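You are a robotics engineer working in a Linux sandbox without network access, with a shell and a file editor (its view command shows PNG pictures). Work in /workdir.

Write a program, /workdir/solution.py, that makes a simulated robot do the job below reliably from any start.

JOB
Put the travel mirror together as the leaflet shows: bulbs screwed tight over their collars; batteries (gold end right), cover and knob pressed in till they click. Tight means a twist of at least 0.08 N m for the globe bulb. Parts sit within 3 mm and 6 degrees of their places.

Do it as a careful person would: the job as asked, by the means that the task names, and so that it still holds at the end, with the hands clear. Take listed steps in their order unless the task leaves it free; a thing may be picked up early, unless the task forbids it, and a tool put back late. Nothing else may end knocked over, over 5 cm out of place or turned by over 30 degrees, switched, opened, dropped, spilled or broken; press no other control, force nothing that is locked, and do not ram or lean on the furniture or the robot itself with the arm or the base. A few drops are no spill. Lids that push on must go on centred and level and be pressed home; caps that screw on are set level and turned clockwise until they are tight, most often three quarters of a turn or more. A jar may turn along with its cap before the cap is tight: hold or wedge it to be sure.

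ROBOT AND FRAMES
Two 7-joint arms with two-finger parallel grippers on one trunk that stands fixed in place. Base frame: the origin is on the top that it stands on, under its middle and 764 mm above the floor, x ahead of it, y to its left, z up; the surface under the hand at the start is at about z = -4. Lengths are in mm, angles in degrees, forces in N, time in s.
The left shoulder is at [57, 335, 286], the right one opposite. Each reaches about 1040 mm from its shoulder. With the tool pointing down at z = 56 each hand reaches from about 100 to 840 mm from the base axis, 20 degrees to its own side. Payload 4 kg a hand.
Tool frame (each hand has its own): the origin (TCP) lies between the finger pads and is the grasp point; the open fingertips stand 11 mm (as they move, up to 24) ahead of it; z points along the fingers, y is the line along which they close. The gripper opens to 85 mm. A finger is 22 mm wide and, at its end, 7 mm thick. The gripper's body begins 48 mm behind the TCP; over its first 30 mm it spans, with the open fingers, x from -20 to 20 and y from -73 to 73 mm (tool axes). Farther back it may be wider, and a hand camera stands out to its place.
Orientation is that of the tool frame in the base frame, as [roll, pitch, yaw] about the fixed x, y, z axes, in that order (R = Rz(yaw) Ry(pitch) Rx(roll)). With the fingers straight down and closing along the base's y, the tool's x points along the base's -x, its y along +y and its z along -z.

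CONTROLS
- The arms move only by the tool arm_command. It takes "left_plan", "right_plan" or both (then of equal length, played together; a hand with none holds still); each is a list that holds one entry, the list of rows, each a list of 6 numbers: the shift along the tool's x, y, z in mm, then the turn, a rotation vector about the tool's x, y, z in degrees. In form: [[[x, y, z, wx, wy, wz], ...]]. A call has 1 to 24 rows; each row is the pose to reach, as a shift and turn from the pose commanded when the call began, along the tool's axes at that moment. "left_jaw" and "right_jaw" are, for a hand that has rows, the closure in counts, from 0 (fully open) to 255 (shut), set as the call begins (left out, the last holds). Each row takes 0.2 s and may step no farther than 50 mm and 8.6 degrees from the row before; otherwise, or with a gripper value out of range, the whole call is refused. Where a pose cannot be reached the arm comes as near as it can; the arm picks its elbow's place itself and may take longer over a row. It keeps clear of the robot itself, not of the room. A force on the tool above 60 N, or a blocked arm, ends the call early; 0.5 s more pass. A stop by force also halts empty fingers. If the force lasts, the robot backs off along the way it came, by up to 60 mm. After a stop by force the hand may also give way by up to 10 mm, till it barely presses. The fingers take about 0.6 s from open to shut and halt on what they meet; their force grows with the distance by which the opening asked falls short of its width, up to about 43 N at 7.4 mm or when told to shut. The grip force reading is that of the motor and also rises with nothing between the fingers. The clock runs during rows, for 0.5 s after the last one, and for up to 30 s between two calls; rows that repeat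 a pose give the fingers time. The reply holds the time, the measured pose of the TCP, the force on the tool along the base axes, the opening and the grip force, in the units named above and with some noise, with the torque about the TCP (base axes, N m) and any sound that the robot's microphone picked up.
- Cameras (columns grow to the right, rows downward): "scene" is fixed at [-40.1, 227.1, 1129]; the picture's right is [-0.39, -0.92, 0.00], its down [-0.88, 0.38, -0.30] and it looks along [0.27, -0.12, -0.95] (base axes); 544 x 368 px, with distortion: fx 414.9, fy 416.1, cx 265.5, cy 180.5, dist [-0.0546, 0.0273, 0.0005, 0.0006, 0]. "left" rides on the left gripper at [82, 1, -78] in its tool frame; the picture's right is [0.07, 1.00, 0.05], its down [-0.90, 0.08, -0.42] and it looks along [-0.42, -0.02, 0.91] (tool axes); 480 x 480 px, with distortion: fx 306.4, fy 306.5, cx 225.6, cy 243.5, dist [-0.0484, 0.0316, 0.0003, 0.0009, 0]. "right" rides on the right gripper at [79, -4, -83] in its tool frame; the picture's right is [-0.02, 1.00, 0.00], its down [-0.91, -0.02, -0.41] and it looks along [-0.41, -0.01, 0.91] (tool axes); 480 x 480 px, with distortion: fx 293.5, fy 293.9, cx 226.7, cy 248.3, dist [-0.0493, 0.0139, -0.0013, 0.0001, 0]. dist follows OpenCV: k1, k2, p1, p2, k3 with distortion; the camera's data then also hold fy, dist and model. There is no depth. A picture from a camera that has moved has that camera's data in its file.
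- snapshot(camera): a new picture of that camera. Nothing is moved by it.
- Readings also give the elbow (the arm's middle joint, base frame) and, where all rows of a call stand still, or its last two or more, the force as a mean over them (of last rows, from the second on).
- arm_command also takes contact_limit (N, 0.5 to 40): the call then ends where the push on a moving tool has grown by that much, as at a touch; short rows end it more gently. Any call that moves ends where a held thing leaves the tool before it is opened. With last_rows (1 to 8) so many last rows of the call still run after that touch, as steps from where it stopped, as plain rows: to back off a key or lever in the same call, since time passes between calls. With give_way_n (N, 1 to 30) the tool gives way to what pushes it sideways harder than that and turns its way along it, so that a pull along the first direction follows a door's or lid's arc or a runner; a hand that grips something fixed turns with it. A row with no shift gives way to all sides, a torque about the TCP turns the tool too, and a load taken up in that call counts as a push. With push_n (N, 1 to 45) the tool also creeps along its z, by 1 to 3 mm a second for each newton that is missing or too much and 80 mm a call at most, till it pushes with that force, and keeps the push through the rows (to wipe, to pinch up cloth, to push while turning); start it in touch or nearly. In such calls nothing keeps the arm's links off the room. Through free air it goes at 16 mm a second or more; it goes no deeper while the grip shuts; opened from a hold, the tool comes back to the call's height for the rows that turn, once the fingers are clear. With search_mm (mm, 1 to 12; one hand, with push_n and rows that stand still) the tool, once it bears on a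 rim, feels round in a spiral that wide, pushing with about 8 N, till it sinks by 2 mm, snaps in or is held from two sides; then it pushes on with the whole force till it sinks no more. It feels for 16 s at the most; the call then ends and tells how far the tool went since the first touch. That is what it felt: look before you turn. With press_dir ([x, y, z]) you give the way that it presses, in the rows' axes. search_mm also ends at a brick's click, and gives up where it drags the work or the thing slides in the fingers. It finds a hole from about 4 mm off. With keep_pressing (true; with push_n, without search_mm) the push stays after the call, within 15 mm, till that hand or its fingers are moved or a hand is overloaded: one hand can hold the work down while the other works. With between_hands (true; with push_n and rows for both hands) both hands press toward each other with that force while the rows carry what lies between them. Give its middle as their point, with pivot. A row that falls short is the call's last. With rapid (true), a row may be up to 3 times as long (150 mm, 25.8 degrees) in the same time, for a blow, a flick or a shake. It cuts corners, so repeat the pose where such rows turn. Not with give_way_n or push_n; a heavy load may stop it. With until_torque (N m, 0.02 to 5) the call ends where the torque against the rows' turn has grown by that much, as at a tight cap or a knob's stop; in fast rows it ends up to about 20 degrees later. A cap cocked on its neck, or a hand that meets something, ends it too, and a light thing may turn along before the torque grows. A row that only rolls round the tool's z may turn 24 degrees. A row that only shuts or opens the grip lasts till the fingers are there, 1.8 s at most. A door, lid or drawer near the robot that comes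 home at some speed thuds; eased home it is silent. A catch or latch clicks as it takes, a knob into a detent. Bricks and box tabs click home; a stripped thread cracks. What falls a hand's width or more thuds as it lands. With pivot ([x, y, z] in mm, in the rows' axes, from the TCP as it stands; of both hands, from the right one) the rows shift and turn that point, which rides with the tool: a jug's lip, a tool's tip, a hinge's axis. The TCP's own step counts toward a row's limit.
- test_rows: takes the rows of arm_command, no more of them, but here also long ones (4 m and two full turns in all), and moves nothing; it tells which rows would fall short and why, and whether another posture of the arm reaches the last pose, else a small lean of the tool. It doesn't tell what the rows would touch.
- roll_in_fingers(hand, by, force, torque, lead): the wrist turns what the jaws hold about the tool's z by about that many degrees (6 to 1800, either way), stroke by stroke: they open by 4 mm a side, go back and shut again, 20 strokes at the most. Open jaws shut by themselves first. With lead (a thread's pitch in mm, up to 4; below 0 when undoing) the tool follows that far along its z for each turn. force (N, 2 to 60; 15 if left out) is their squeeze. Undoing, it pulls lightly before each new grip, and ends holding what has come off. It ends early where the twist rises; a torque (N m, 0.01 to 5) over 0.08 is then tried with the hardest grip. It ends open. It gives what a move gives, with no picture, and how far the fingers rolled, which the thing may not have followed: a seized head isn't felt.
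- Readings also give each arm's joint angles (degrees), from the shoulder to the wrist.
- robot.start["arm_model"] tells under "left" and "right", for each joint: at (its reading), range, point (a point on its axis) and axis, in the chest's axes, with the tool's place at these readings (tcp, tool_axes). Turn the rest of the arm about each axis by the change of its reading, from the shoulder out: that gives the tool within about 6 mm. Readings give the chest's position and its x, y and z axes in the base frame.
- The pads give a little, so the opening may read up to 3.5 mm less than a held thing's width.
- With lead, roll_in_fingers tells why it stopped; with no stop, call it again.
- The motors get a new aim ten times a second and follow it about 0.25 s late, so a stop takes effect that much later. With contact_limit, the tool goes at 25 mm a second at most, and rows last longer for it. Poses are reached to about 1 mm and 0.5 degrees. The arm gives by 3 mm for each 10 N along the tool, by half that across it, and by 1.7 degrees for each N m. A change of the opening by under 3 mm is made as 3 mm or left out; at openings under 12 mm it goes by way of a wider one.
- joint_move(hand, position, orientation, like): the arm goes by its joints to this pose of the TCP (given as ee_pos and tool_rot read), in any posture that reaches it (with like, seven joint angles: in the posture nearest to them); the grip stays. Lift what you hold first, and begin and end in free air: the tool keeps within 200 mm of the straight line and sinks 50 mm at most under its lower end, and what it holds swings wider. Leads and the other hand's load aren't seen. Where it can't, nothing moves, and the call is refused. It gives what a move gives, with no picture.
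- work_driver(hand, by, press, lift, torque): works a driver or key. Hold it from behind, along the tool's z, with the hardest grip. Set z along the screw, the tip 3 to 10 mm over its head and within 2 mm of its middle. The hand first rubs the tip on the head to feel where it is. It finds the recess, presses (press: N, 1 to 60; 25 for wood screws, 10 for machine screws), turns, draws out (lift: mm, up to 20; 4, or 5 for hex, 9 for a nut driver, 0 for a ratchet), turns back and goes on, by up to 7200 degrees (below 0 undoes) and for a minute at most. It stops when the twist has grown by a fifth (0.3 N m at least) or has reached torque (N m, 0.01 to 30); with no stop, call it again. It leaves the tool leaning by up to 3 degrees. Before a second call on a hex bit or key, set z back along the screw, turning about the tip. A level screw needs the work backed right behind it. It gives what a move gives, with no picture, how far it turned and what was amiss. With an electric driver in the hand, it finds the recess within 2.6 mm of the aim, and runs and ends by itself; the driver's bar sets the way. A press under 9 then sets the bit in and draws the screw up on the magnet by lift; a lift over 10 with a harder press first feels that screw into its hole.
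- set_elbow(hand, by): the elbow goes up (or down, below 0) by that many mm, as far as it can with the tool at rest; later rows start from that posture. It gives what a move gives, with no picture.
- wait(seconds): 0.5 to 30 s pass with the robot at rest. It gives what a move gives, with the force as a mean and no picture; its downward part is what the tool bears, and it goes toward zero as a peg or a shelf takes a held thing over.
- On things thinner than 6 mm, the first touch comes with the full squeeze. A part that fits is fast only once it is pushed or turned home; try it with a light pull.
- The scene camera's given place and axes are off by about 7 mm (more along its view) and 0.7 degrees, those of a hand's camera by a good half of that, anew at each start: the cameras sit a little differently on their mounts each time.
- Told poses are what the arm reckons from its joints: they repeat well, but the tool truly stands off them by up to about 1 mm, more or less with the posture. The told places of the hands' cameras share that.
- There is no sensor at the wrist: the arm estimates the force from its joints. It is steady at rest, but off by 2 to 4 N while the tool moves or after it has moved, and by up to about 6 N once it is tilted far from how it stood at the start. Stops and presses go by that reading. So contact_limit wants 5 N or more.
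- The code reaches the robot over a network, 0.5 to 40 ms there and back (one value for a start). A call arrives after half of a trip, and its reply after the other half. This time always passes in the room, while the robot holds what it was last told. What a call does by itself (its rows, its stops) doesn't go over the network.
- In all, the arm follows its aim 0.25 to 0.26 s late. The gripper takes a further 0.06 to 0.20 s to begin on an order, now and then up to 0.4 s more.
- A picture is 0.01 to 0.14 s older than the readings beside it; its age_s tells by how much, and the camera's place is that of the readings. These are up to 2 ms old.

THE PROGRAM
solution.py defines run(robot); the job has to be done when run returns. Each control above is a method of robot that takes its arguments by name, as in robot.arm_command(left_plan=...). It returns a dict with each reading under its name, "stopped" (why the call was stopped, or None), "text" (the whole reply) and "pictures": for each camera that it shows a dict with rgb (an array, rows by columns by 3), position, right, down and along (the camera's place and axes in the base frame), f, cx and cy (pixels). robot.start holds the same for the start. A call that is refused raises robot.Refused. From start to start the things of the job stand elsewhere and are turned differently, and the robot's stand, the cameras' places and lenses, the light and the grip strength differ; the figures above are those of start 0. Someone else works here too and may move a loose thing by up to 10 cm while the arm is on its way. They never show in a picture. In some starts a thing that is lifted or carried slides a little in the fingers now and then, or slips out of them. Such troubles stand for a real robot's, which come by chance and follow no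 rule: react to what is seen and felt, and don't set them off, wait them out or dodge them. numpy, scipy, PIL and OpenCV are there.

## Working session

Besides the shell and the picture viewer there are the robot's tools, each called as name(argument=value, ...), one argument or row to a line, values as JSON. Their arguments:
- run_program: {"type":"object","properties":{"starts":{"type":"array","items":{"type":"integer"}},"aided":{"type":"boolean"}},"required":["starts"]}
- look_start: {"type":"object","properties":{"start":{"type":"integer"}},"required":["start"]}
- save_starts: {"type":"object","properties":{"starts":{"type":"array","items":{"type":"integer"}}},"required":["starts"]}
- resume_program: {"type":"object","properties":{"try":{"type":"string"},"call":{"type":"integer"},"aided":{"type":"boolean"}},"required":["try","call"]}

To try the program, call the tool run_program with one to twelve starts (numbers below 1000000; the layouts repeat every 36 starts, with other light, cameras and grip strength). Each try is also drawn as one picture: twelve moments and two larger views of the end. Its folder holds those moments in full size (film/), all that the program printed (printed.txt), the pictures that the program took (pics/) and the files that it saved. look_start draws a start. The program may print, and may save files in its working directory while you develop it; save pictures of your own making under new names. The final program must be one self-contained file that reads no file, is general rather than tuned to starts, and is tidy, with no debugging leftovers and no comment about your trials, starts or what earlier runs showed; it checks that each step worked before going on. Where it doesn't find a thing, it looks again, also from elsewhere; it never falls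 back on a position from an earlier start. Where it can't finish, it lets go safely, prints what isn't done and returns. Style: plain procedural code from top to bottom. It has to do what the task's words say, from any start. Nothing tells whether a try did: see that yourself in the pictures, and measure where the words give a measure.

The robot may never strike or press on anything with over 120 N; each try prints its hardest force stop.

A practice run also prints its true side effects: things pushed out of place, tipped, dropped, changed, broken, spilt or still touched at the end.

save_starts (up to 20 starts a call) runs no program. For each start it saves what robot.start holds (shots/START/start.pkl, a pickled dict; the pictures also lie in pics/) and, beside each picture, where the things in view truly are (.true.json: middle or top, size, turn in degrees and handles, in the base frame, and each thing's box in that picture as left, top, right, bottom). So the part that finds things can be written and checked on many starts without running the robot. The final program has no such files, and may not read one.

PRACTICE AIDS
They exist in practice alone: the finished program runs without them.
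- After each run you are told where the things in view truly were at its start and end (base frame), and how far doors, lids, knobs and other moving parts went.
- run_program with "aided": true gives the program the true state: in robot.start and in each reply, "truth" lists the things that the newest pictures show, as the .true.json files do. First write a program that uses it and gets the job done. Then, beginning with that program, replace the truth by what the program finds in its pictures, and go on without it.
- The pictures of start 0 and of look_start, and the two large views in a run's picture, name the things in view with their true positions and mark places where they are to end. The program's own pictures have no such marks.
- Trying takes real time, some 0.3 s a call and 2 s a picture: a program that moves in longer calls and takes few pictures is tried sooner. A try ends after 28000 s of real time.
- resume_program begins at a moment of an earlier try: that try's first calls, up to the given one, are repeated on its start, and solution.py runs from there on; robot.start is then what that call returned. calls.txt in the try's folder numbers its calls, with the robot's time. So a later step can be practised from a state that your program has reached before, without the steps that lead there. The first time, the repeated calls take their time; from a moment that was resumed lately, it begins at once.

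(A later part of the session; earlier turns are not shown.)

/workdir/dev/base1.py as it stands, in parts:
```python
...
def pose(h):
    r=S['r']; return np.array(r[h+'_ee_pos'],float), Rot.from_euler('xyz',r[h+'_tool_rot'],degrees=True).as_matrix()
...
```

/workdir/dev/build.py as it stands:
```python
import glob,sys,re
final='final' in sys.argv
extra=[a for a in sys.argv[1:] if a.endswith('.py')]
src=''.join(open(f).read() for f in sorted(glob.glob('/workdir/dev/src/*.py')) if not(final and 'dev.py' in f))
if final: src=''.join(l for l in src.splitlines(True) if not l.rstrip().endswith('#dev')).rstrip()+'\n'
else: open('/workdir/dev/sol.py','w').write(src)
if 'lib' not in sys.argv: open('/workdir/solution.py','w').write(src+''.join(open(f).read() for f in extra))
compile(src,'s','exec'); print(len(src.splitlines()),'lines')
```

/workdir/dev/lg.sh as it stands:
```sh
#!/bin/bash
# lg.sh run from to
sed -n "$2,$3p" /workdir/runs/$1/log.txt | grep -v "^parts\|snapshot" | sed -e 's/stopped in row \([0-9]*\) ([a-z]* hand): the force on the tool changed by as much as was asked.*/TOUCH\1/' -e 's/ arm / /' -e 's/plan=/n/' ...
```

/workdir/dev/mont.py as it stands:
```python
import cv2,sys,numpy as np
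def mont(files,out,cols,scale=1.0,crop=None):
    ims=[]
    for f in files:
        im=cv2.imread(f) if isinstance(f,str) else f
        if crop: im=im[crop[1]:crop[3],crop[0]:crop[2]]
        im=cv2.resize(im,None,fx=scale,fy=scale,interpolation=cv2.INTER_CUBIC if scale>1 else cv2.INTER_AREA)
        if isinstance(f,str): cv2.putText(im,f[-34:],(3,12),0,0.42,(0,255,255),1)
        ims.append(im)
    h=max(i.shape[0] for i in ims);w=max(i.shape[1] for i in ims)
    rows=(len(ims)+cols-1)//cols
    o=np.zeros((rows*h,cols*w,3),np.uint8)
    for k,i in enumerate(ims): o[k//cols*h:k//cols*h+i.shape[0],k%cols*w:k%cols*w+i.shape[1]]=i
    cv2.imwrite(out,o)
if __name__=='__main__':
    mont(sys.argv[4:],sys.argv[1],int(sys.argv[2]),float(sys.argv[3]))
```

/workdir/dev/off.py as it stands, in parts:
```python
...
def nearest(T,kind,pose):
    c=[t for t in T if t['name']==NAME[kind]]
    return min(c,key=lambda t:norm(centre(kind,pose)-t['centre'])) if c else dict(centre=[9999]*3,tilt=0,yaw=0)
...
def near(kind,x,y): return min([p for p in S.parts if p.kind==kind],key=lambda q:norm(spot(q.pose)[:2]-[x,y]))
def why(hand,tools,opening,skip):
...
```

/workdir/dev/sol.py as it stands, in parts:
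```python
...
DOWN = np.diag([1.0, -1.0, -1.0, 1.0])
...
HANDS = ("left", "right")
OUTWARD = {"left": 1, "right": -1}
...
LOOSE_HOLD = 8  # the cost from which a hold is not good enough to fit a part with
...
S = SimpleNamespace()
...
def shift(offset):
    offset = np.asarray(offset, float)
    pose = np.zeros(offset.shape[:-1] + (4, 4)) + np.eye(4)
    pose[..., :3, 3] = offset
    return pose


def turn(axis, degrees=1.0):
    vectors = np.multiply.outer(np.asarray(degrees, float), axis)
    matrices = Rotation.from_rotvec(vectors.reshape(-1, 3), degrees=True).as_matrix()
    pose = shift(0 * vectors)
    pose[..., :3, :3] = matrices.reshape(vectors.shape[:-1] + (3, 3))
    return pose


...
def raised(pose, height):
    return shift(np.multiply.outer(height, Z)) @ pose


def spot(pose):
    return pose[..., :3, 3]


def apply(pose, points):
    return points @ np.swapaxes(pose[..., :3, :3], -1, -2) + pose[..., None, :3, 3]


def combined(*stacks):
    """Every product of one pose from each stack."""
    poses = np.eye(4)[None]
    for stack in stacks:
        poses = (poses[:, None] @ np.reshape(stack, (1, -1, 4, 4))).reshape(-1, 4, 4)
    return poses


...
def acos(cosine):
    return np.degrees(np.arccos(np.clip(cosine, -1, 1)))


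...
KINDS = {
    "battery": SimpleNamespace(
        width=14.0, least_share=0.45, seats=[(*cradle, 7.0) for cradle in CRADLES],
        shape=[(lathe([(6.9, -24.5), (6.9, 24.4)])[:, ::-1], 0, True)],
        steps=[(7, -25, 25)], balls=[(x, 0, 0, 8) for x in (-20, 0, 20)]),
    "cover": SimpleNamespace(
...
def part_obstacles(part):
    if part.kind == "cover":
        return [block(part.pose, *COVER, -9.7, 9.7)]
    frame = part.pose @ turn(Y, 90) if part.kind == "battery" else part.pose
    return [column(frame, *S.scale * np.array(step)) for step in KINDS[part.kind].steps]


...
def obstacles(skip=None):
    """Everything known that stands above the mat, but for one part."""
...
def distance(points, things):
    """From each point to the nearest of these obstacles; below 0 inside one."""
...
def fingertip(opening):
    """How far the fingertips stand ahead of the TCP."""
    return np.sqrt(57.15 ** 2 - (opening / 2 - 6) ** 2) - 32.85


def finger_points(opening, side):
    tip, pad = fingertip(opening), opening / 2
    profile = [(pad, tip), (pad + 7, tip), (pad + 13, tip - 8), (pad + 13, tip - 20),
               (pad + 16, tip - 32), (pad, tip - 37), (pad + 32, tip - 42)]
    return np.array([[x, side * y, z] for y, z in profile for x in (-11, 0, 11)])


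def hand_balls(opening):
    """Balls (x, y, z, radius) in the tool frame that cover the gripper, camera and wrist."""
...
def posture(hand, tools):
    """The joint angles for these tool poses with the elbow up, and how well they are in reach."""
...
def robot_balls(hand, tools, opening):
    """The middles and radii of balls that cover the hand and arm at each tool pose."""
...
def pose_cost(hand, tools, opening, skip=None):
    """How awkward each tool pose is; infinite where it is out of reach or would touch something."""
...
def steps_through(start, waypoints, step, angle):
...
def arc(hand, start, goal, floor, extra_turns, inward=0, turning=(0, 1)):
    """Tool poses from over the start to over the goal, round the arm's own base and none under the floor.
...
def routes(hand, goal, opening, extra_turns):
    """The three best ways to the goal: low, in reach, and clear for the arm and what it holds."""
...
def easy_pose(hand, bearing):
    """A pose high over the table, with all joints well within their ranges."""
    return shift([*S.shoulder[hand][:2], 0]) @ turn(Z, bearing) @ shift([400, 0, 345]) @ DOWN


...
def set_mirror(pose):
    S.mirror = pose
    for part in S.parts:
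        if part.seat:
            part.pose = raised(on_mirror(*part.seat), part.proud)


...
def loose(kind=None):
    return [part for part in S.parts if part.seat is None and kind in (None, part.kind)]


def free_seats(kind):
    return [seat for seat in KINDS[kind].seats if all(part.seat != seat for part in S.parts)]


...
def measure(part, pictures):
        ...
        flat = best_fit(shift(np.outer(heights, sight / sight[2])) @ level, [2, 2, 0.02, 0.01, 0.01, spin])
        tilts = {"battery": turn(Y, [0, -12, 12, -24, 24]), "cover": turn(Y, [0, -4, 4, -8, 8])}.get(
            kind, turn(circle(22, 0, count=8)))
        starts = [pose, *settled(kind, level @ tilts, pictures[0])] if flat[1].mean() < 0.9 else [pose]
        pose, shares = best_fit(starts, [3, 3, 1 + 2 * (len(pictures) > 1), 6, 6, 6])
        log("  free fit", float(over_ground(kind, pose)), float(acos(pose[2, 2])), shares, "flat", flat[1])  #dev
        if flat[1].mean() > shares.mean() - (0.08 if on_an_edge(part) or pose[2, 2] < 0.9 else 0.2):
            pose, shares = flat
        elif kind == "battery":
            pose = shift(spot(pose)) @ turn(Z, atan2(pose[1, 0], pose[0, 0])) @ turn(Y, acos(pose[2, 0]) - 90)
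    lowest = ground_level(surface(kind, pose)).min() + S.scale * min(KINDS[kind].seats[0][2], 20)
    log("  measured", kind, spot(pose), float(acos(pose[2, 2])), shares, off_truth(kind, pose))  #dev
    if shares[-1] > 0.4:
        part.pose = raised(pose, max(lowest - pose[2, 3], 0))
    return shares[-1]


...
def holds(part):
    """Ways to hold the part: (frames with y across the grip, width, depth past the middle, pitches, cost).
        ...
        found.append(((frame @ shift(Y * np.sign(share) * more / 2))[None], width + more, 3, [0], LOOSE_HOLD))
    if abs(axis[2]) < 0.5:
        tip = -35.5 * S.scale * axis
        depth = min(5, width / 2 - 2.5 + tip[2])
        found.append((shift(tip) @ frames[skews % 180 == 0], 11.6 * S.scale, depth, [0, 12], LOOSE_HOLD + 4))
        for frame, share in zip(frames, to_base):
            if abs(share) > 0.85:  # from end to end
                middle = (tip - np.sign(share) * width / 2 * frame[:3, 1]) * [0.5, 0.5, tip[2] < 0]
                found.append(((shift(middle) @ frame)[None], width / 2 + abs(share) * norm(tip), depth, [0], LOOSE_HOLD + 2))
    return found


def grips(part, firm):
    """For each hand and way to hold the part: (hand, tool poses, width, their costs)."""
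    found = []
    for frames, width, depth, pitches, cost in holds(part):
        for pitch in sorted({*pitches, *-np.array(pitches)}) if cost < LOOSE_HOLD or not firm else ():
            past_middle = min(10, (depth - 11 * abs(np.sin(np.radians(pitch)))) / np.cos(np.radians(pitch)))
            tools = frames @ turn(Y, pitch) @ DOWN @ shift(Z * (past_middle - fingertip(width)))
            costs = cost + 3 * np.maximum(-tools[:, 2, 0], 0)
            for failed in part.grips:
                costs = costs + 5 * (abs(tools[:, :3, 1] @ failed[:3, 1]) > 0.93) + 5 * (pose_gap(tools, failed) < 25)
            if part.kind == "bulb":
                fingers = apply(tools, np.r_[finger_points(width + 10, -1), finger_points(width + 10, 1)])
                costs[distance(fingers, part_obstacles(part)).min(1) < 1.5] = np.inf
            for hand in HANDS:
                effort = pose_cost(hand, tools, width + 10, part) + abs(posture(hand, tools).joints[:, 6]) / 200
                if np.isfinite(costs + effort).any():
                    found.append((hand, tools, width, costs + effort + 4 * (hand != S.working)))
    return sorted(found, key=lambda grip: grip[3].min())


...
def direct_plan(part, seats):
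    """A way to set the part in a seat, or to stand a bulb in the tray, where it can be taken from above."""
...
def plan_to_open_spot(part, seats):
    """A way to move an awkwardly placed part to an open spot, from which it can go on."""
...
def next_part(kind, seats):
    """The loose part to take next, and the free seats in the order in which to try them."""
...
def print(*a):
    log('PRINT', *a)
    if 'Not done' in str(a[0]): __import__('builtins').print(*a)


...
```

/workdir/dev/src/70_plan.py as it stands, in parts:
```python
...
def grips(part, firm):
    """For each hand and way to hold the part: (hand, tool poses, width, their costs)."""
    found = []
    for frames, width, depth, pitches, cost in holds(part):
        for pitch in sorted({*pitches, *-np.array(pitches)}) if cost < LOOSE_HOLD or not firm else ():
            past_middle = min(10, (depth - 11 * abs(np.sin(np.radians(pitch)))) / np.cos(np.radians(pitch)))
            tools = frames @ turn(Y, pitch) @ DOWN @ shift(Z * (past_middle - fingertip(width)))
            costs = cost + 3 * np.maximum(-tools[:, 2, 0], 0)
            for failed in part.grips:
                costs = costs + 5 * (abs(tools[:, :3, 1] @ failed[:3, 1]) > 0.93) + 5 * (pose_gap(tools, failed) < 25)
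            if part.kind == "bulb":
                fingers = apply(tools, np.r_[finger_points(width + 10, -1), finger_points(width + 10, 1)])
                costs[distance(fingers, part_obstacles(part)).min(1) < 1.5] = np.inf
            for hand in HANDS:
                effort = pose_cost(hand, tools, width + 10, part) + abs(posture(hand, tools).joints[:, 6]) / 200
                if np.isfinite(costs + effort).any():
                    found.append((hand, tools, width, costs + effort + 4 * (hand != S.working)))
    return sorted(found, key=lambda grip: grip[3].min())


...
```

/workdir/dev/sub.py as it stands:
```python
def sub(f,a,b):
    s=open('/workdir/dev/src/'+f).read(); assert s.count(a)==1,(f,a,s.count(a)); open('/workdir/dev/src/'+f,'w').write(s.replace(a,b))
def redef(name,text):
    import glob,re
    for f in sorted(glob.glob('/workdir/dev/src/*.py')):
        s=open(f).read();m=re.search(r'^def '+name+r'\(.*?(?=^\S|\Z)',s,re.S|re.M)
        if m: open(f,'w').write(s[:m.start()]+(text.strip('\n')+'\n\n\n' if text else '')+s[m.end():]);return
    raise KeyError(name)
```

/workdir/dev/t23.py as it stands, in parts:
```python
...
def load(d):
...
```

```bash
cd /workdir/dev; export OMP_NUM_THREADS=1; cat > t40.py <<'EOF'
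from t23 import *
d,kind,x,y,hand=sys.argv[1:6]
T=load(d)
for k in list(KINDS)[:list(KINDS).index(kind)]:
    for p,s in zip(loose(k),KINDS[k].seats): p.seat=s
set_mirror(S.mirror)
for p in loose(kind): print(p.kind,spot(inv(S.kit)@p.pose)/S.scale,acos(p.pose[2,2]).round(),(inv(S.kit)@p.pose)[:3,2],spot(p.pose),len(grips(p,False)),nearest(T,kind,p.pose))
p=near(kind,float(x),float(y))
for frames,width,depth,pitches,cost in holds(p):
    tools=frames@DOWN@shift(Z*(min(10,depth)-fingertip(width)))
    fingers = apply(tools, np.r_[finger_points(width + 10, -1), finger_points(width + 10, 1)])
    own=distance(fingers, part_obstacles(p)).min(1)
    for w,o,t in zip(why(hand,tools,width+10,p),own,tools):
        if cost>=float(sys.argv[6]) and abs(posture(hand,t).joints[6])<100: print(cost,round(width,1),round(depth,1),(inv(S.kit)@t)[:2,1],w,'own %.1f'%o)
print(len(obstacles()))
EOF
python3 t40.py 014_start6 bulb 396 205 left 8;  python3 t40.py 017_start61 knob 145 7 left 0 | head -20; grep -n "knob" ../runs/017_start61/log.txt | grep -v "^[0-9]*:parts" | cut -c1-200 | head
```

```text
bulb [-188.86   11.44   -2.96] 90.0 [-0.29 -0.96  0.  ] [323.95 216.57  18.  ] 11 {'name': 'globe bulb', 'centre': [331.0, 214.0, 18.0], 'size': [38.0, 38.0, 53.0], 'yaw': -107.0, 'tilt': 90, 'foot_top_z': [-5.0, 41.0]}
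bulb [-180.36   88.81   -1.96] 75.0 [-0.2  -0.94  0.26] [396.   204.88  18.94] 0 {'name': 'globe bulb', 'centre': [403.0, 203.0, 17.0], 'size': [38.0, 38.0, 53.0], 'yaw': -91.0, 'tilt': 75, 'foot_top_z': [-16.0, 49.0]}
bulb [-303.55  326.46  -11.44] 66.0 [ 0.34 -0.85  0.41] [624.51 308.81  10.05] 17 {'name': 'globe bulb', 'centre': [631.0, 311.0, 7.0], 'size': [38.0, 38.0, 53.0], 'yaw': -69.0, 'tilt': 66, 'foot_top_z': [-23.0, 38.0]}
bulb [-375.78   85.43   -2.96] 90.0 [0.21 0.98 0.  ] [402.25 388.06  18.  ] 8 {'name': 'globe bulb', 'centre': [395.0, 390.0, 18.0], 'size': [38.0, 38.0, 53.0], 'yaw': 77.0, 'tilt': 90, 'foot_top_z': [-5.0, 41.0]}
bulb [-415.5   158.4    -1.89] 90.0 [-0.45 -0.89  0.  ] [472.5  421.75  19.  ] 25 {'name': 'globe bulb', 'centre': [479.0, 418.0, 19.0], 'size': [38.0, 38.0, 53.0], 'yaw': 57.0, 'tilt': 90, 'foot_top_z': [-7.0, 45.0]}
bulb [-207.21  194.8    -7.59] 168.0 [-0.    0.21 -0.98] [496.56 224.92  13.66] 15 {'name': 'globe bulb', 'centre': [495.0, 225.0, 21.0], 'size': [38.0, 38.0, 53.0], 'yaw': -18.0, 'tilt': 168, 'foot_top_z': [-9.0, 52.0]}
8 41.7 3 [-0.21 -0.98] sp118 j7 85 room 1.0@10 above 4.8 doubt 38 own 0.3
8 42.3 3 [ 0.1  -0.99] sp118 j7 67 room 4.6@33 above 17.4 doubt 38 own 1.2
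8 42.2 3 [ 0.41 -0.91] sp118 j7 49 room -3.2@10 above -3.2 doubt 38 own 3.2
8 40.1 3 [ 0.67 -0.74] sp117 j7 31 room -3.3@10 above -3.3 doubt 38 own 3.9
8 40.1 3 [0.91 0.41] sp117 j7 -42 room -4.7@51 above -3.3 doubt 38 own 3.9
8 42.2 3 [0.74 0.67] sp118 j7 -60 room -3.2@10 above -3.2 doubt 38 own 3.2
8 42.3 3 [0.5  0.87] sp118 j7 -78 room -3.2@10 above -3.2 doubt 38 own 1.2
8 41.7 3 [0.21 0.98] sp118 j7 -95 room 1.0@10 above 4.8 doubt 38 own 0.3
12 10.9 5 [ 0.98 -0.21] sp136 j7 -5 room -7.3@10 above -15.3 doubt 38 own 3.5
10 50.9 5 [-0.21 -0.98] sp121 j7 85 room -0.9@10 above -13.4 doubt 38 own 5.1
10 49.3 5 [ 0.1  -0.99] sp121 j7 66 room -0.6@10 above -5.5 doubt 38 own 3.6
10 49.3 5 [0.5  0.87] sp121 j7 -77 room -7.2@10 above -13.5 doubt 38 own 3.6
10 50.9 5 [0.21 0.98] sp121 j7 -95 room -0.9@10 above -13.4 doubt 38 own 5.1
65
knob [196.39 230.52 -23.24] 5.0 [-0.08  0.04  1.  ] [145.05   6.67   2.37] 0 {'centre': [9999, 9999, 9999], 'tilt': 0, 'yaw': 0}
0 24.4 5.4 [-0.77  0.63] sp25 j7 -75 room -37.9@12 above 0.9 doubt 38 own 5.0
0 24.4 5.4 [-0.91  0.41] sp25 j7 -90 room -37.4@12 above 1.1 doubt 38 own 5.0
0 24.4 5.4 [ 0.91 -0.41] sp25 j7 90 room -45.6@12 above 1.1 doubt 38 own 5.0
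0 24.4 5.4 [ 0.98 -0.16] sp25 j7 75 room -43.5@12 above 0.9 doubt 38 own 5.0
0 24.4 5.4 [0.99 0.1 ] sp25 j7 60 room -47.8@13 above 0.9 doubt 38 own 5.0
0 24.4 5.4 [0.93 0.35] sp25 j7 45 room -49.2@13 above 1.1 doubt 38 own 5.0
0 24.4 5.4 [0.81 0.58] sp25 j7 30 room -45.2@12 above 1.3 doubt 38 own 5.0
0 24.4 5.4 [0.63 0.77] sp25 j7 15 room -41.3@12 above 1.8 doubt 38 own 5.0
0 24.4 5.4 [0.41 0.91] sp25 j7 -0 room -38.8@12 above 2.2 doubt 38 own 5.0
0 24.4 5.4 [0.16 0.99] sp25 j7 -15 room -37.6@12 above 1.7 doubt 38 own 5.0
0 24.4 5.4 [-0.1   0.99] sp25 j7 -30 room -37.2@12 above 1.3 doubt 38 own 5.0
0 24.4 5.4 [-0.35  0.93] sp25 j7 -45 room -36.1@12 above 1.0 doubt 38 own 5.0
0 24.4 5.4 [-0.58  0.81] sp25 j7 -60 room -34.1@12 above 0.9 doubt 38 own 5.0
6 24.4 -2.5 [-0.77  0.63] sp25 j7 -75 room -41.4@12 above 8.8 doubt 38 own 5.0
6 24.4 -2.5 [-0.91  0.41] sp25 j7 -90 room -33.9@12 above 9.0 doubt 38 own 5.0
6 24.4 -2.5 [ 0.91 -0.41] sp25 j7 90 room -42.1@12 above 9.0 doubt 38 own 5.0
6 24.4 -2.5 [ 0.98 -0.16] sp25 j7 75 room -40.0@12 above 8.8 doubt 38 own 5.0
6 24.4 -2.5 [0.99 0.1 ] sp25 j7 60 room -39.9@13 above 8.8 doubt 38 own 5.0
6 24.4 -2.5 [0.93 0.35] sp25 j7 45 room -41.5@12 above 8.9 doubt 38 own 5.0
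425:===== knob [177.53 114.4 14.55] -> [ 128. -106. 8.3]
430:measured knob [177.33 113.11 11.68] 0.00 [1.]
431:plan knob seat right cost 5.77 lean 0.00 w 24.40 [440.8 163.66 33.72]
435:measured knob [177.31 113.02 11.68] 0.00 [1. 0.72]
465:in seat knob [-0.06 0.16 0.83] [0.13 0.82 0.02] [0.73]
```

```bash
cd /workdir/dev; export OMP_NUM_THREADS=1; python3 - <<'EOF'
from sub import *
sub('70_plan.py','''                found.append(((shift(middle) @ frame)[None], width / 2 + abs(share) * norm(tip), depth, [0], LOOSE_HOLD + 2))
''','''                found.append((shift(middle) @ frame @ aside, width / 2 + abs(share) * norm(tip), depth, [0], LOOSE_HOLD + 2))
''')
sub('70_plan.py','''    if kind == "battery":
        by_ends = combined(part.pose, turn(Z, [90, 270]), shift(np.outer([0, -6, 6], X)))''','''    aside = shift(np.outer([0, -5, 5], X))
    if kind == "battery":
        by_ends = combined(part.pose, turn(Z, [90, 270]), aside)''')
sub('70_plan.py','.min(1) < 1.5] = np.inf','.min(1) < 1] = np.inf')
EOF
python3 build.py lib; cat > t41.py <<'EOF'
from t23 import *
# routes: simulate travel between planned poses
import sol
def sim(hand,goal,opening):
    joints=posture(hand,S.aim[hand]).joints;posed=posture(hand,goal)
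    def final_roll(e):
        tools = arc(hand, S.aim[hand], goal, 0, e)
        rolls = np.unwrap(posture(hand, tools).joints[:, [4, 6]].sum(1), period=360)
        return abs(joints[4] + joints[6] + rolls[-1] - rolls[0] - posed.joints[4])
    e=sorted((0,-1,1),key=final_roll)[0];t0=time.time()
    tools=routes(hand,goal,opening,e)[0];dt=time.time()-t0
    path=np.array(steps_through(S.aim[hand],[*tools,goal],10,3))
    m,r=robot_balls(hand,path,opening)
    d=(distance(m,obstacles()+S.unknown)-r).min(1)
    hd=99
    if S.held:
        b=S.scale*np.array(KINDS[S.held.kind].balls,float);hd=(distance(apply(path@S.in_hand,b[:,:3]),obstacles()+S.unknown)-b[:,3]).min()
    S.aim[hand]=goal
    return f"{tools[:,2,3].max():.0f}/{len(tools)}"+(f"!{d.min():.0f}@{d.argmin()}of{len(d)}" if d.min()<2 else '')+(f"!h{hd:.0f}" if hd<1 else '')+(f'[{dt:.0f}s]' if dt>2 else '')+(f'sp{posture(hand,path).spare.min():.0f}' if posture(hand,path).spare.min()<-3 else '')
for d in sys.argv[1:]:
    load(d);o=[d[9:]];S.held=None
    for h in HANDS: S.aim[h]=easy_pose(h,80*OUTWARD[h])
    for kind in KINDS:
        o.append('| %s'%(kind[:3]))
        while loose(kind) and free_seats(kind):
            part,seats=next_part(kind,free_seats(kind));seat=None
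            for _ in range(4):
                w=direct_plan(part,seats) or plan_to_open_spot(part,seats)
                if not w: o.append('NONE');break
                s=''
                if S.working not in(None,w.hand): s+='P'+sim(S.working,easy_pose(S.working,80*OUTWARD[S.working]),85)+','
                S.working=w.hand
                s+=sim(w.hand,raised(w.tool,45),w.width+22)
                S.held,S.in_hand=part,inv(w.tool)@part.pose;S.aim[w.hand]=raised(w.tool,20)
                s+=',C'+sim(w.hand,raised(w.place@inv(S.in_hand),55),w.width);S.held=None;part.pose=w.place;o.append(s)
                if w.seat: seat=w.seat;break
            part.seat=seat or seats[0];set_mirror(S.mirror)
    print(*o,flush=True)
EOF
(timeout 550 python3 t41.py 017_start42 014_start18 017_start41 > /tmp/a0 2>&1 & timeout 550 python3 t41.py 014_start6 017_start59 017_start61 > /tmp/a1 2>&1; wait); cat /tmp/a0 /tmp/a1
```

```text
1930 lines
42 | bat 345/37,C104/13 124/13!-15@62of64,C103/13!-15@0of55 P345/26,345/17!-50@72of78,C233/15!-50@0of92!h-21 103/13,C103/13 | cov 103/11,C103/8 | kno 103/12,C103/8 | col 103/4,C103/11 P345/26,345/40!-7@143of164,C105/9!-5@0of40 105/7,C104/7 104/20,C102/12 102/13,C102/13 147/22!-40@78of79,C125/22!-40@0of77!h-14 | bul P345/30,345/37,C132/17!-39@77of79 P345/21!-39@0of87,345/43,C104/23 104/6,C124/11 124/22,C93/13 93/12,C103/22 103/6,C124/7 P345/22,345/39,C83/19 83/28!0@79of83,C99/31!-0@0of97 P345/44,345/14,C124/7 254/14,C287/18 87/7,C123/22 103/6,C124/13 124/15,C101/33 101/19,C124/11 124/15,C103/20 83/24,C120/23 100/9,C144/14
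18 | bat 345/17,C111/19 111/17,C112/16 112/13,C111/13 111/13,C111/13 | cov P345/41sp-7,345/10,C112/24 | kno 112/20,C112/9 | col 112/9,C110/20 110/18,C110/17 110/17,C110/17 110/18,C110/10 110/13,C110/13 P345/21,345/32,C112/16 | bul P345/41,345/17,C113/21 113/10,C132/12 132/10,C93/16 93/11,C110/20 110/7,C132/8 132/17,C113/17 93/27,C133/16 113/14,C132/11 132/11!-9@35of36,C127/18!-23@0of61 107/14,C132/12 132/12,C107/17 107/14,C132/15 132/20,C107/29 107/15,C132/15
41 | bat 345/21,C111/13 111/14,C111/13 111/15,C111/13 111/13,C111/13 | cov P345/27,345/16,C113/24 | kno 113/9,C112/25 | col 112/14,C110/16 110/18,C110/18 110/18,C110/16 110/12,C112/15 112/13,C110/14 110/19,C111/18 | bul 111/11,C104/14 P345/33,345/22,C112/20 P345/47,345/17,C132/10 P345/17,345/41sp-7,C132/10 P345/39sp-7,345/15!-70@56of57,C130/16!-70@0of51 110/15,C152/7 132/10,C110/20 110/19,C132/11 132/18,C124/20 104/24,C153/20 108/12,C132/11 132/23,C107/22!0@0of69 107/10,C152/12
6 | bat 345/18,C103/13 103/13,C103/13 P345/30,345/39sp-7,C103/13 P345/26,345/17,C103/13 | cov 103/11,C102/8 | kno 102/12,C102/9 | col 102/8,C104/14 104/11,C103/9 P345/27!-2@58of91,420/40!-16@199of209,C104/8!-6@6of36 104/9,C104/21 104/13,C102/13 102/13,C102/13 | bul 102/8,C91/16 P345/38!-1@106of140,345/17,C104/22 104/5,C124/15 124/13,C93/14 93/12,C102/17 P345/44,345/14,C124/10 P345/22,345/39,C82/20 82/27,C98/17 P345/44,345/14,C124/8 254/14!-1@57of71,C287/19!-1@9of111 87/4,C120/18 100/17,C124/13 124/15,C137/20 92/27,C100/20 100/8,C123/16 123/15,C98/23 98/41,C144/11
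59 | bat P345/2,345/13,C105/14 105/13,C105/13 105/12,C106/13 106/26,C105/26 | cov 105/8!-10@34of36,C105/10!-10@3of44 | kno 105/13,C106/8 | col 106/10,C105/21 105/27,C107/25 P345/25,345/43!-13@185of204sp-5,C106/8!-4@6of36 P345/40,345/11,C104/12 104/12,C105/11 105/13,C104/12 | bul 104/17,C126/12 126/15,C126/14 126/10,C126/11 126/23,C103/16 103/17,C126/14 126/31,C101/17 101/20,C126/11 126/17,C104/22 104/12,C146/12
61 | bat 345/41!-2@167of175,C88/9 88/5,C107/24 107/13,C107/13 107/13,C107/13 107/13,C107/13 | cov P345/33,345/34,C109/8 | kno NONE | col 109/13,C106/19 106/16,C106/11 106/9,C108/8 108/8,C106/8 106/8,C107/13 P345/34,345/47!1@182of190,C107/20 | bul 107/13,C129/15 129/12,C129/12 129/20,C90/17 P345/40,345/19!-4@20of78,C109/16 P345/38,345/24,C129/12 129/34,C105/16 105/14,C129/21 129/25,C100/17 100/7,C107/18 107/11,C129/20 129/15,C91/19 P345/40,345/16,C109/21 P345/39,345/21,C129/20
```

```bash
cd /workdir/dev; export OMP_NUM_THREADS=1; python3 - <<'EOF'
s=open('t41.py').read()
s=s.replace("d=(distance(m,obstacles()+S.unknown)-r).min(1)","D=distance(m,obstacles())-r;d=D.min(1);k=d.argmin();b=D[k].argmin();ob=np.argmin([distance(m[k,b],[t]) for t in obstacles()]);tag=f'b{b}o{ob}'")
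s=s.replace("obstacles()+S.unknown)-b[:,3]","obstacles())-b[:,3]").replace('of{len(d)}"','of{len(d)}{tag}{spot(path[k]).round()}"').replace("print(*o,flush","print(*[x for x in o if '!' in x or '|' in x or len(x)<3],flush")
open('t41.py','w').write(s)
EOF
(timeout 550 python3 t41.py 017_start42 014_start18 017_start41 017_start67 017_start69 > /tmp/a0 2>&1 & timeout 550 python3 t41.py 014_start6 017_start59 017_start61 017_start45 017_start36 > /tmp/a1 2>&1; wait); cat /tmp/a0 /tmp/a1; python3 -c "
from off import *
print(len(hand_balls(20)))"
```

```text
42 | bat | cov | kno | col P345/26,345/40!-3@157of164b8o7[  81. -232.  124.],C105/9!0@6of40b8o7[  81. -232.  105.] 147/22!-2@70of79b36o7[ 198. -366.  147.],C125/22 | bul
18 | bat | cov | kno | col | bul
41 | bat | cov | kno | col | bul
67 | bat | cov | kno | col 105/17!-2@52of58b8o7[  43. -235.  105.],C105/13!-2@6of50b8o7[  43. -235.  105.] | bul
69 | bat | cov | kno | col | bul
6 | bat | cov | kno | col P345/27,420/40!-16@199of209b36o7[  81. -237.  153.],C104/8!-6@6of36b8o7[  81. -237.  104.] | bul 254/14!-1@57of71b36o12[625. 309. 195.],C287/19!-1@9of111b36o12[625. 309. 140.]
59 | bat | cov 105/8!-10@34of36b10o4[106. 179.  72.],C105/10!-10@3of44b10o4[106. 179.  77.] | kno | col P345/25,345/43!-13@185of204b8o7[ 164. -313.  242.]sp-5,C106/8!-4@6of36b8o7[ 167. -336.  106.] | bul
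61 | bat 345/41!-2@167of175b11o4[122. 261. 140.],C88/9 | cov | kno | col P345/34,345/47!1@182of190b8o4[179. 364. 131.],C107/20 | bul
45 | bat | cov | kno | col | bul
36 | bat | cov | kno | col P345/26,345/44!-6@165of172b8o7[ 151. -295.  127.],C109/11!-4@6of48b8o7[ 151. -295.  109.] | bul
60
```

```bash
cd /workdir/dev; export OMP_NUM_THREADS=1; python3 - <<'EOF'
from sub import *
sub('70_plan.py','''                effort = pose_cost(hand, tools, width + 10, part) + abs(posture(hand, tools).joints[:, 6]) / 200
                if np.isfinite(costs + effort).any():
                    found.append((hand, tools, width, costs + effort + 4 * (hand != S.working)))
''','''                effort = costs + pose_cost(hand, tools, width + 10, part) + abs(posture(hand, tools).joints[:, 6]) / 200
                usable = np.isfinite(effort)
                if usable.any():
                    cramped = np.isinf(pose_cost(hand, raised(tools[usable], 70), width + 22, part))
                    found.append((hand, tools[usable], width, effort[usable] + 8 * cramped + 4 * (hand != S.working)))
''')
EOF
python3 build.py lib;(timeout 550 python3 t41.py 017_start42  017_start67 017_start36 > /tmp/a0 2>&1 & timeout 550 python3 t41.py 014_start6 017_start59 017_start61  > /tmp/a1 2>&1; wait); cat /tmp/a0 /tmp/a1
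```

```text
1932 lines
42 | bat | cov | kno | col P345/26,345/40!-3@157of164b8o7[  81. -232.  124.],C105/9!0@6of40b8o7[  81. -232.  105.] 147/22!-2@70of79b36o7[ 198. -366.  147.],C125/22 | bul
67 | bat | cov | kno | col P345/27,420/41!-9@183of212b42o7[  43. -235.  341.],C105/13!-2@6of50b8o7[  43. -235.  105.] | bul
36 | bat | cov | kno | col P345/26,345/44!-6@165of172b8o7[ 151. -295.  127.],C109/11!-4@6of48b8o7[ 151. -295.  109.] | bul
6 | bat | cov | kno | col P345/27,420/40!-18@202of209b8o7[  80. -236.  124.],C104/8!-8@6of36b8o7[  80. -236.  104.] | bul 254/14!-1@57of71b36o12[625. 309. 195.],C287/19!-1@9of111b36o12[625. 309. 140.]
59 | bat | cov 105/8!-5@30of35b6o4[106. 177. 105.],C306/10!-7@7of84b6o4[106. 177. 119.] | kno | col P345/25,345/43!-13@185of204b8o7[ 164. -313.  242.]sp-5,C106/8!-4@6of36b8o7[ 167. -336.  106.] | bul
61 | bat 345/41!-2@167of175b11o4[122. 261. 140.],C88/9 | cov | kno | col P345/34,345/47!1@182of190b8o4[179. 364. 131.],C107/20 | bul
```

```bash
cd /workdir; python3 dev/build.py
```

```text
1932 lines
```

run_program(
  starts=[42,7,8],
  aided=true,
)

```text
start 42: the program ran to its end; ended at 42 s after 17 calls; force stops 0; side effects: none; picture: runs/018_start42/film.png
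truly, at the start (base frame, mm): travel mirror middle [306.0, 41.0, 18.0], turned -93.0 degrees; chrome collar middle [258.0, -168.0, 7.0], turned -93.0 degrees; chrome collar middle [254.0, -232.0, 7.0], turned -93.0 degrees; chrome collar middle [251.0, -296.0, 7.0], turned -93.0 degrees; chrome collar middle [197.0, -367.0, 4.0], turned 102.0 degrees; chrome collar middle [190.0, -229.0, 7.0], turned -93.0 degrees; globe bulb middle [495.0, 225.0, 21.0], turned -18.0 degrees; globe bulb middle [631.0, 311.0, 7.0], turned -69.0 degrees; globe bulb middle [403.0, 203.0, 17.0], turned -91.0 degrees; globe bulb middle [479.0, 418.0, 19.0], turned 57.0 degrees; globe bulb middle [331.0, 214.0, 18.0], turned -107.0 degrees; globe bulb middle [395.0, 390.0, 18.0], turned 77.0 degrees; battery middle [337.0, -172.0, 6.0], turned -3.0 degrees; battery middle [335.0, -219.0, 6.0], turned 177.0 degrees; battery middle [379.0, -401.0, -2.0], turned -127.0 degrees; battery middle [330.0, -312.0, 6.0], turned -3.0 degrees
truly, at the end (base frame, mm): travel mirror middle [306.0, 41.0, 18.0], turned -93.0 degrees; chrome collar middle [258.0, -168.0, 7.0], turned -93.0 degrees; chrome collar middle [254.0, -232.0, 7.0], turned -93.0 degrees; chrome collar middle [251.0, -296.0, 7.0], turned -93.0 degrees; chrome collar middle [197.0, -367.0, 4.0], turned 102.0 degrees; chrome collar middle [190.0, -229.0, 7.0], turned -93.0 degrees; globe bulb middle [495.0, 225.0, 21.0], turned -18.0 degrees; globe bulb middle [631.0, 311.0, 7.0], turned -69.0 degrees; globe bulb middle [403.0, 203.0, 17.0], turned -91.0 degrees; globe bulb middle [479.0, 418.0, 19.0], turned 57.0 degrees; globe bulb middle [331.0, 214.0, 18.0], turned -107.0 degrees; globe bulb middle [395.0, 390.0, 18.0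], turned 77.0 degrees; battery middle [337.0, -172.0, 6.0], turned -3.0 degrees; battery middle [335.0, -219.0, 6.0], turned 177.0 degrees; battery middle [379.0, -401.0, -2.0], turned -127.0 degrees; battery middle [330.0, -312.0, 6.0], turned -3.0 degrees
Not done: 4 x battery.
Not done: 1 x cover.
Not done: 1 x knob.
Not done: 6 x collar.
Not done: 6 x bulb.

start 7: the program crashed; ended at 386 s after 270 calls; force stops 0; side effects: laptop was pushed out of place; picture: runs/018_start7/film.png
truly, at the start (base frame, mm): travel mirror middle [323.0, 100.0, 22.0], turned -89.0 degrees; chrome collar middle [128.0, -50.0, 2.0], turned 49.0 degrees; chrome collar middle [82.0, -237.0, 2.0], turned 56.0 degrees; chrome collar middle [255.0, -299.0, 11.0], turned -59.0 degrees; chrome collar middle [222.0, -118.0, 11.0], turned -89.0 degrees; chrome collar middle [76.0, -166.0, 2.0], turned 36.0 degrees; chrome collar middle [225.0, -249.0, 11.0], turned -89.0 degrees; globe bulb middle [416.0, 502.0, 23.0], turned 98.0 degrees; globe bulb middle [483.0, 354.0, 23.0], turned 139.0 degrees; globe bulb middle [394.0, 286.0, 19.0], turned 171.0 degrees; globe bulb middle [480.0, 238.0, 23.0], turned 94.0 degrees; globe bulb middle [300.0, 279.0, 23.0], turned -127.0 degrees; globe bulb middle [282.0, 464.0, 19.0], turned 146.0 degrees; battery middle [370.0, -115.0, 10.0], turned 1.0 degrees; battery middle [370.0, -163.0, 10.0], turned -179.0 degrees; battery middle [446.0, -340.0, 1.0], turned 179.0 degrees
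truly, at the end (base frame, mm): travel mirror middle [323.0, 100.0, 22.0], turned -89.0 degrees; chrome collar middle [128.0, -50.0, 2.0], turned 49.0 degrees; chrome collar middle [82.0, -237.0, 2.0], turned 56.0 degrees; chrome collar middle [255.0, -299.0, 11.0], turned -59.0 degrees; chrome collar middle [222.0, -118.0, 11.0], turned -89.0 degrees; chrome collar middle [76.0, -166.0, 2.0], turned 36.0 degrees; chrome collar middle [225.0, -249.0, 11.0], turned -89.0 degrees; globe bulb middle [416.0, 502.0, 23.0], turned 98.0 degrees; globe bulb middle [483.0, 354.0, 23.0], turned 139.0 degrees; globe bulb middle [394.0, 286.0, 19.0], turned 171.0 degrees; globe bulb middle [479.0, 239.0, 23.0], turned 94.0 degrees; globe bulb middle [300.0, 279.0, 23.0], turned -127.0 degrees; globe bulb middle [282.0, 464.0, 19.0], turned 146.0 degrees; battery cover middle [219.0, 125.0, 34.0], turned 91.0 degrees; dimmer knob middle [457.0, -148.0, 11.0], turned -89.0 degrees; laptop lid middle [443.0, -507.0, 117.0], turned to 107.1 degrees (shut 0.0, open 125.0)
truly, parts that move: laptop lid turns from 0 (shut) to 125 (open) degrees: 107.1 at the start, 107.1 to 107.1 on the way, 107.1 at the end
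Traceback (most recent call last):
  File "solution.py", line 1848, in run
    attempt(assemble)
    ~~~~~~~^^^^^^^^^^
  File "solution.py", line 1771, in attempt
    step(*arguments)
    ~~~~^^^^^^^^^^^^
  File "solution.py", line 1832, in assemble
    fill("knob", KINDS["knob"].seats)
    ~~~~^^^^^^^^^^^^^^^^^^^^^^^^^^^^^
  File "solution.py", line 1808, in fill
    worked = attempt(advance, part, free)
  File "solution.py", line 1771, in attempt
    step(*arguments)
    ~~~~^^^^^^^^^^^^
  File "solution.py", line 1669, in advance
    pictures = inspect(part, seats)
  File "solution.py", line 1445, in inspect
    for _ in range(on_its_side(part) + (not plain or part.pose[2, 2] < 0.95 or part.failures > 0)):
             ~~~~~^^^^^^^^^^^^^^^^^^^^^^^^^^^^^^^^^^^^^^^^^^^^^^^^^^^^^^^^^^^^^^^^^^^^^^^^^^^^^^^^
TypeError: 'numpy.bool' object cannot be interpreted as an integer

start 8: the program crashed; ended at 253 s after 173 calls; force stops 0; side effects: none; picture: runs/018_start8/film.png
truly, at the start (base frame, mm): travel mirror middle [376.0, -111.0, 24.0], turned -77.0 degrees; chrome collar middle [310.0, -577.0, 6.0], turned 92.0 degrees; chrome collar middle [401.0, -384.0, 14.0], turned -77.0 degrees; chrome collar middle [193.0, -469.0, 6.0], turned -175.0 degrees; chrome collar middle [326.0, -337.0, 14.0], turned -77.0 degrees; chrome collar middle [378.0, -515.0, 14.0], turned 97.0 degrees; chrome collar middle [354.0, -459.0, 14.0], turned -77.0 degrees; globe bulb middle [400.0, 384.0, 14.0], turned -102.0 degrees; globe bulb middle [465.0, 217.0, 24.0], turned 6.0 degrees; globe bulb middle [366.0, 119.0, 35.0], turned -77.0 degrees; globe bulb middle [482.0, 110.0, 25.0], turned 179.0 degrees; globe bulb middle [372.0, 263.0, 25.0],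 turned 6.0 degrees; globe bulb middle [256.0, 244.0, 24.0], turned -84.0 degrees; battery middle [464.0, -304.0, 13.0], turned 13.0 degrees; battery middle [564.0, -522.0, 5.0], turned -126.0 degrees; battery middle [484.0, -394.0, 13.0], turned -167.0 degrees
truly, at the end (base frame, mm): travel mirror middle [376.0, -111.0, 24.0], turned -77.0 degrees; chrome collar middle [401.0, -384.0, 14.0], turned -77.0 degrees; chrome collar middle [193.0, -469.0, 6.0], turned -175.0 degrees; chrome collar middle [326.0, -337.0, 14.0], turned -77.0 degrees; chrome collar middle [378.0, -515.0, 14.0], turned 97.0 degrees; chrome collar middle [354.0, -459.0, 14.0], turned -77.0 degrees; globe bulb middle [400.0, 384.0, 14.0], turned -102.0 degrees; globe bulb middle [465.0, 217.0, 24.0], turned 6.0 degrees; globe bulb middle [366.0, 119.0, 35.0], turned -77.0 degrees; globe bulb middle [482.0, 110.0, 25.0], turned 179.0 degrees; globe bulb middle [372.0, 263.0, 25.0], turned 6.0 degrees; globe bulb middle [255.0, 244.0, 25.0], turned -84.0 degrees; battery middle [292.0, -186.0, 33.0], turned -77.0 degrees; battery cover middle [274.0, -108.0, 36.0], turned -77.0 degrees; dimmer knob middle [552.0, -318.0, 14.0], turned -77.0 degrees; travel mirror work board middle [385.0, -109.0, 11.0], turned -77.0 degrees
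Traceback (most recent call last):
  File "solution.py", line 1848, in run
    attempt(assemble)
    ~~~~~~~^^^^^^^^^^
  File "solution.py", line 1771, in attempt
    step(*arguments)
    ~~~~^^^^^^^^^^^^
  File "solution.py", line 1832, in assemble
    fill("knob", KINDS["knob"].seats)
    ~~~~^^^^^^^^^^^^^^^^^^^^^^^^^^^^^
  File "solution.py", line 1808, in fill
    worked = attempt(advance, part, free)
  File "solution.py", line 1771, in attempt
    step(*arguments)
    ~~~~^^^^^^^^^^^^
  File "solution.py", line 1669, in advance
    pictures = inspect(part, seats)
  File "solution.py", line 1445, in inspect
    for _ in range(on_its_side(part) + (not plain or part.pose[2, 2] < 0.95 or part.failures > 0)):
             ~~~~~^^^^^^^^^^^^^^^^^^^^^^^^^^^^^^^^^^^^^^^^^^^^^^^^^^^^^^^^^^^^^^^^^^^^^^^^^^^^^^^^
TypeError: 'numpy.bool' object cannot be interpreted as an integer
```

```bash
cd /workdir; dev/lg.sh 018_start42 1 40 330; echo; dev/lg.sh 018_start7 1 260 200 | grep -v "  follow\|  over\|  free" | awk 'NR<=200' | grep -n "=====\|PRINT\|test\|plan\|measured\|TOUCH" | cut -c1-220 | head -70
```

```text
#2 t5 r n24 p [317.8, -655.1, 332.1] F [ 1 -1 0] Tz -0.12 op 85.1/0 j [-60 15 -11 85 3 81 48]
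#3 t8 r n12 p [129.4, -723.6, 345.4] F [ 0 -2 -2] Tz 0.04 op 85.1/0 j [-74 12 8 86 -1 82 2]
#5 t14 l n24 p [324.1, 630.7, 317.1] F [ 0 -2 1] Tz -0.09 op 85.1/0 j [-42 13 9 90 -2 77 50]
#6 t17 l n12 p [128.9, 723.4, 345.0] F [-1 -1 -1] Tz -0.21 op 85.1/0 j [-57 13 30 87 -6 83 7]
#9 t24 r n24,jaw=0 p [841.7, -544.4, 239.6] F [ 0 -3 0] Tz 0.22 op 85.1/0 j [-35 65 -30 29 -11 66 74]
#10 t26 r n11,jaw=0 p [910.5, -181.1, 198.6] F [ 1 -2 0] Tz 0.38 op 85.1/0 j [-13 78 -44 22 -15 59 110]
settle [-17.72 -17.61 40.22 -6.19 -0.7 ] [0.25]
#13 t31 r n13,jaw=0 p [631.2, 28.4, 318.5] F [ 0 -1 -1] Tz 0.12 op 85.1/0 j [ 40 29 19 76 -25 46 13]
settle [-4.65 1.02 13.68 -3.05 1.12] [0.57]
PRINT Trouble: no hand can look at that place
#16 t39 r n24 p [356.5, -696.2, 338.2] F [ 1 1 -1] Tz -0.11 op 85.1/0 j [-17 20 51 84 -19 76 16]
#17 t42 r n10 p [129.5, -724.1, 344.8] F [ 1 1 -1] Tz 0.00 op 85.1/0 j [-35 18 62 87 -15 85 17]
PRINT Not done: 4 x battery.
PRINT Not done: 1 x cover.
PRINT Not done: 1 x knob.
PRINT Not done: 6 x collar.
PRINT Not done: 6 x bulb.

18:#31 test left hand would fall short: row 13, 14, 15, 16, 17, 18, 19, 20 (row 13: joint 1 at its end (1 is at the shoulder); short by 21.0 mm and 5.0 degrees; another posture of the reaches the last po
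19:#32 test left hand would fall short: row 16, 17, 18, 19, 20 (row 16: joint 1 at its end (1 is at the shoulder); short by 22.0 mm and 5.0 degrees; another posture of the reaches the last pose)
20:#33 test left hand would fall short: row 10, 11, 12, 13, 14, 15, 16, 17, 18, 19, 20 (row 10: joint 1 at its end (1 is at the shoulder); short by 22.0 mm and 4.0 degrees; another posture of the reaches
21:#34 test left hand would fall short: row 12, 13, 14, 15, 16, 17, 18 (row 12: joint 1, 7 at its end (1 is at the shoulder); short by 6.0 mm and 21.0 degrees; another posture of the reaches the last pos
22:#35 test left hand would fall short: row 13, 14, 15, 16, 17, 18 (row 13: joint 1, 7 at its end (1 is at the shoulder); short by 19.0 mm and 243.0 degrees; another posture of the reaches the last pose)
23:#36 test left hand would fall short: row 9, 10, 11, 12, 13, 14, 15, 16, 17, 18 (row 9: joint 1 at its end (1 is at the shoulder); short by 25.0 mm and 16.0 degrees; another posture of the reaches the 
51:===== battery [ 447.01 -339.04 0.73] -> [ -56.9 -106. 7. ]
54:measured battery [ 446.75 -339.09 0.6 ] 0.00 [0.96] TRUE err [ 0.7 0.9 -0.4] tilt 0
55:plan battery seat right cost 5.78 lean 0.00 w 13.54 [217.93 154.26 30.78]
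59:#75 t122 r n2,cont=9,jaw=184 p [454.5, -335.3, 70.0] F [-3 0 1] Tz 0.06 op 23.6/1 j [ 29 35 38 119 -33 34 32] TOUCH1
60:PRINT Trouble: the fingers met something on their way to the battery
63:===== battery [ 371.69 -258.47 8.99] -> [ -56.9 -106. 7. ]
67:measured battery [ 369.13 -259.01 9.5 ] 0.00 [0.77] TRUE err [ -0.9 -96. -0.5] tilt 8
68:plan battery seat right cost 11.05 lean 6.00 w 13.54 [217.93 154.26 30.78]
80:#93 t144 r n1,cont=9 p [218.5, 151.1, 56.3] F [-3 -1 0] Tz 0.17 op 13.7/43 j [ 104 52 56 101 -59 54 -111] TOUCH1
90:===== battery [ 370.87 -161.98 9.29] -> [ 0.9 -106. 7. ]
93:measured battery [ 371.11 -162.49 9.5 ] 0.00 [0.89] TRUE err [ 1.1 0.5 -0.5] tilt 8
94:plan battery seat right cost 5.43 lean 0.00 w 13.54 [219.63 97.43 31.36]
107:#114 t168 r n1,cont=9 p [219.6, 97.2, 55.0] F [-2 0 -1] Tz 0.11 op 13.2/43 j [ 79 39 14 104 -15 39 35] TOUCH1
117:===== battery [ 367.51 -113.91 8.48] -> [ 58.7 -106. 7. ]
120:measured battery [ 369.5 -114.58 9.5 ] 0.00 [0.96] TRUE err [-0.5 0.4 -0.5] tilt 9
121:plan battery seat right cost 7.94 lean 0.00 w 13.54 [220.27 42.25 31.36]
133:#134 t192 r n1,cont=9 p [220.3, 43.5, 58.5] F [-3 0 0] Tz 0.24 op 13.2/42 j [ 78 35 17 114 -17 34 42] TOUCH1
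135:#135 t194 r n7,cont=18 p [220.4, 43.4, 58.5] F [-2 0 0] Tz 0.08 op 13.2/42 j [ 78 35 16 114 -17 34 41] TOUCH5
141:#141 t200 r n1,cont=8 p [220.8, 42.1, 65.7] F [-4 -1 0] Tz 0.14 op 0.0/34 j [ 78 34 16 113 -16 35 39] TOUCH1
148:===== battery [ 446.6 -339.13 0.6 ] -> [-114.7 -106. 7. ]
153:measured battery [ 446.82 -339.24 0.6 ] 0.00 [0.96 0.97] TRUE err [ 0.8 0.8 -0.4] tilt 0
154:plan battery seat right cost 16.42 lean 0.00 w 13.54 [217.22 210.25 31.54]
158:#156 t217 r n2,cont=9,jaw=184 p [452.1, -335.1, 69.8] F [-6 3 3] Tz 0.02 op 23.6/0 j [ 32 36 41 118 -32 35 29] TOUCH1
159:PRINT Trouble: the fingers met something on their way to the battery
162:===== battery [ 446.63 -339.33 0.6 ] -> [-114.7 -106. 7. ]
167:measured battery [ 446.73 -339.15 0.6 ] 0.00 [0.96 0.87] TRUE err [ 0.7 0.9 -0.4] tilt 0
168:plan battery seat right cost 22.00 lean 12.00 w 13.54 [217.22 210.25 31.54]
172:#170 t231 r n2,cont=9,jaw=184 p [452.4, -339.3, 58.5] F [-2 -1 -1] Tz 0.10 op 23.6/0 j [ 25 44 40 106 -30 54 30] TOUCH2
173:PRINT Trouble: the fingers met something on their way to the battery
176:===== battery [ 446.53 -339.04 0.6 ] -> [-114.7 -106. 7. ]
180:measured battery [ 446.73 -338.93 0.6 ] 0.00 [0.96 0.76] TRUE err [ 0.7 1.1 -0.4] tilt 0
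181:plan battery seat right cost 30.00 lean 12.00 w 13.54 [217.22 210.25 31.54]
194:#190 t257 r n5,cont=18 p [217.5, 204.7, 53.2] F [-3 2 2] Tz 0.11 op 13.7/43 j [ 79 43 12 96 -24 32 39] TOUCH5
```

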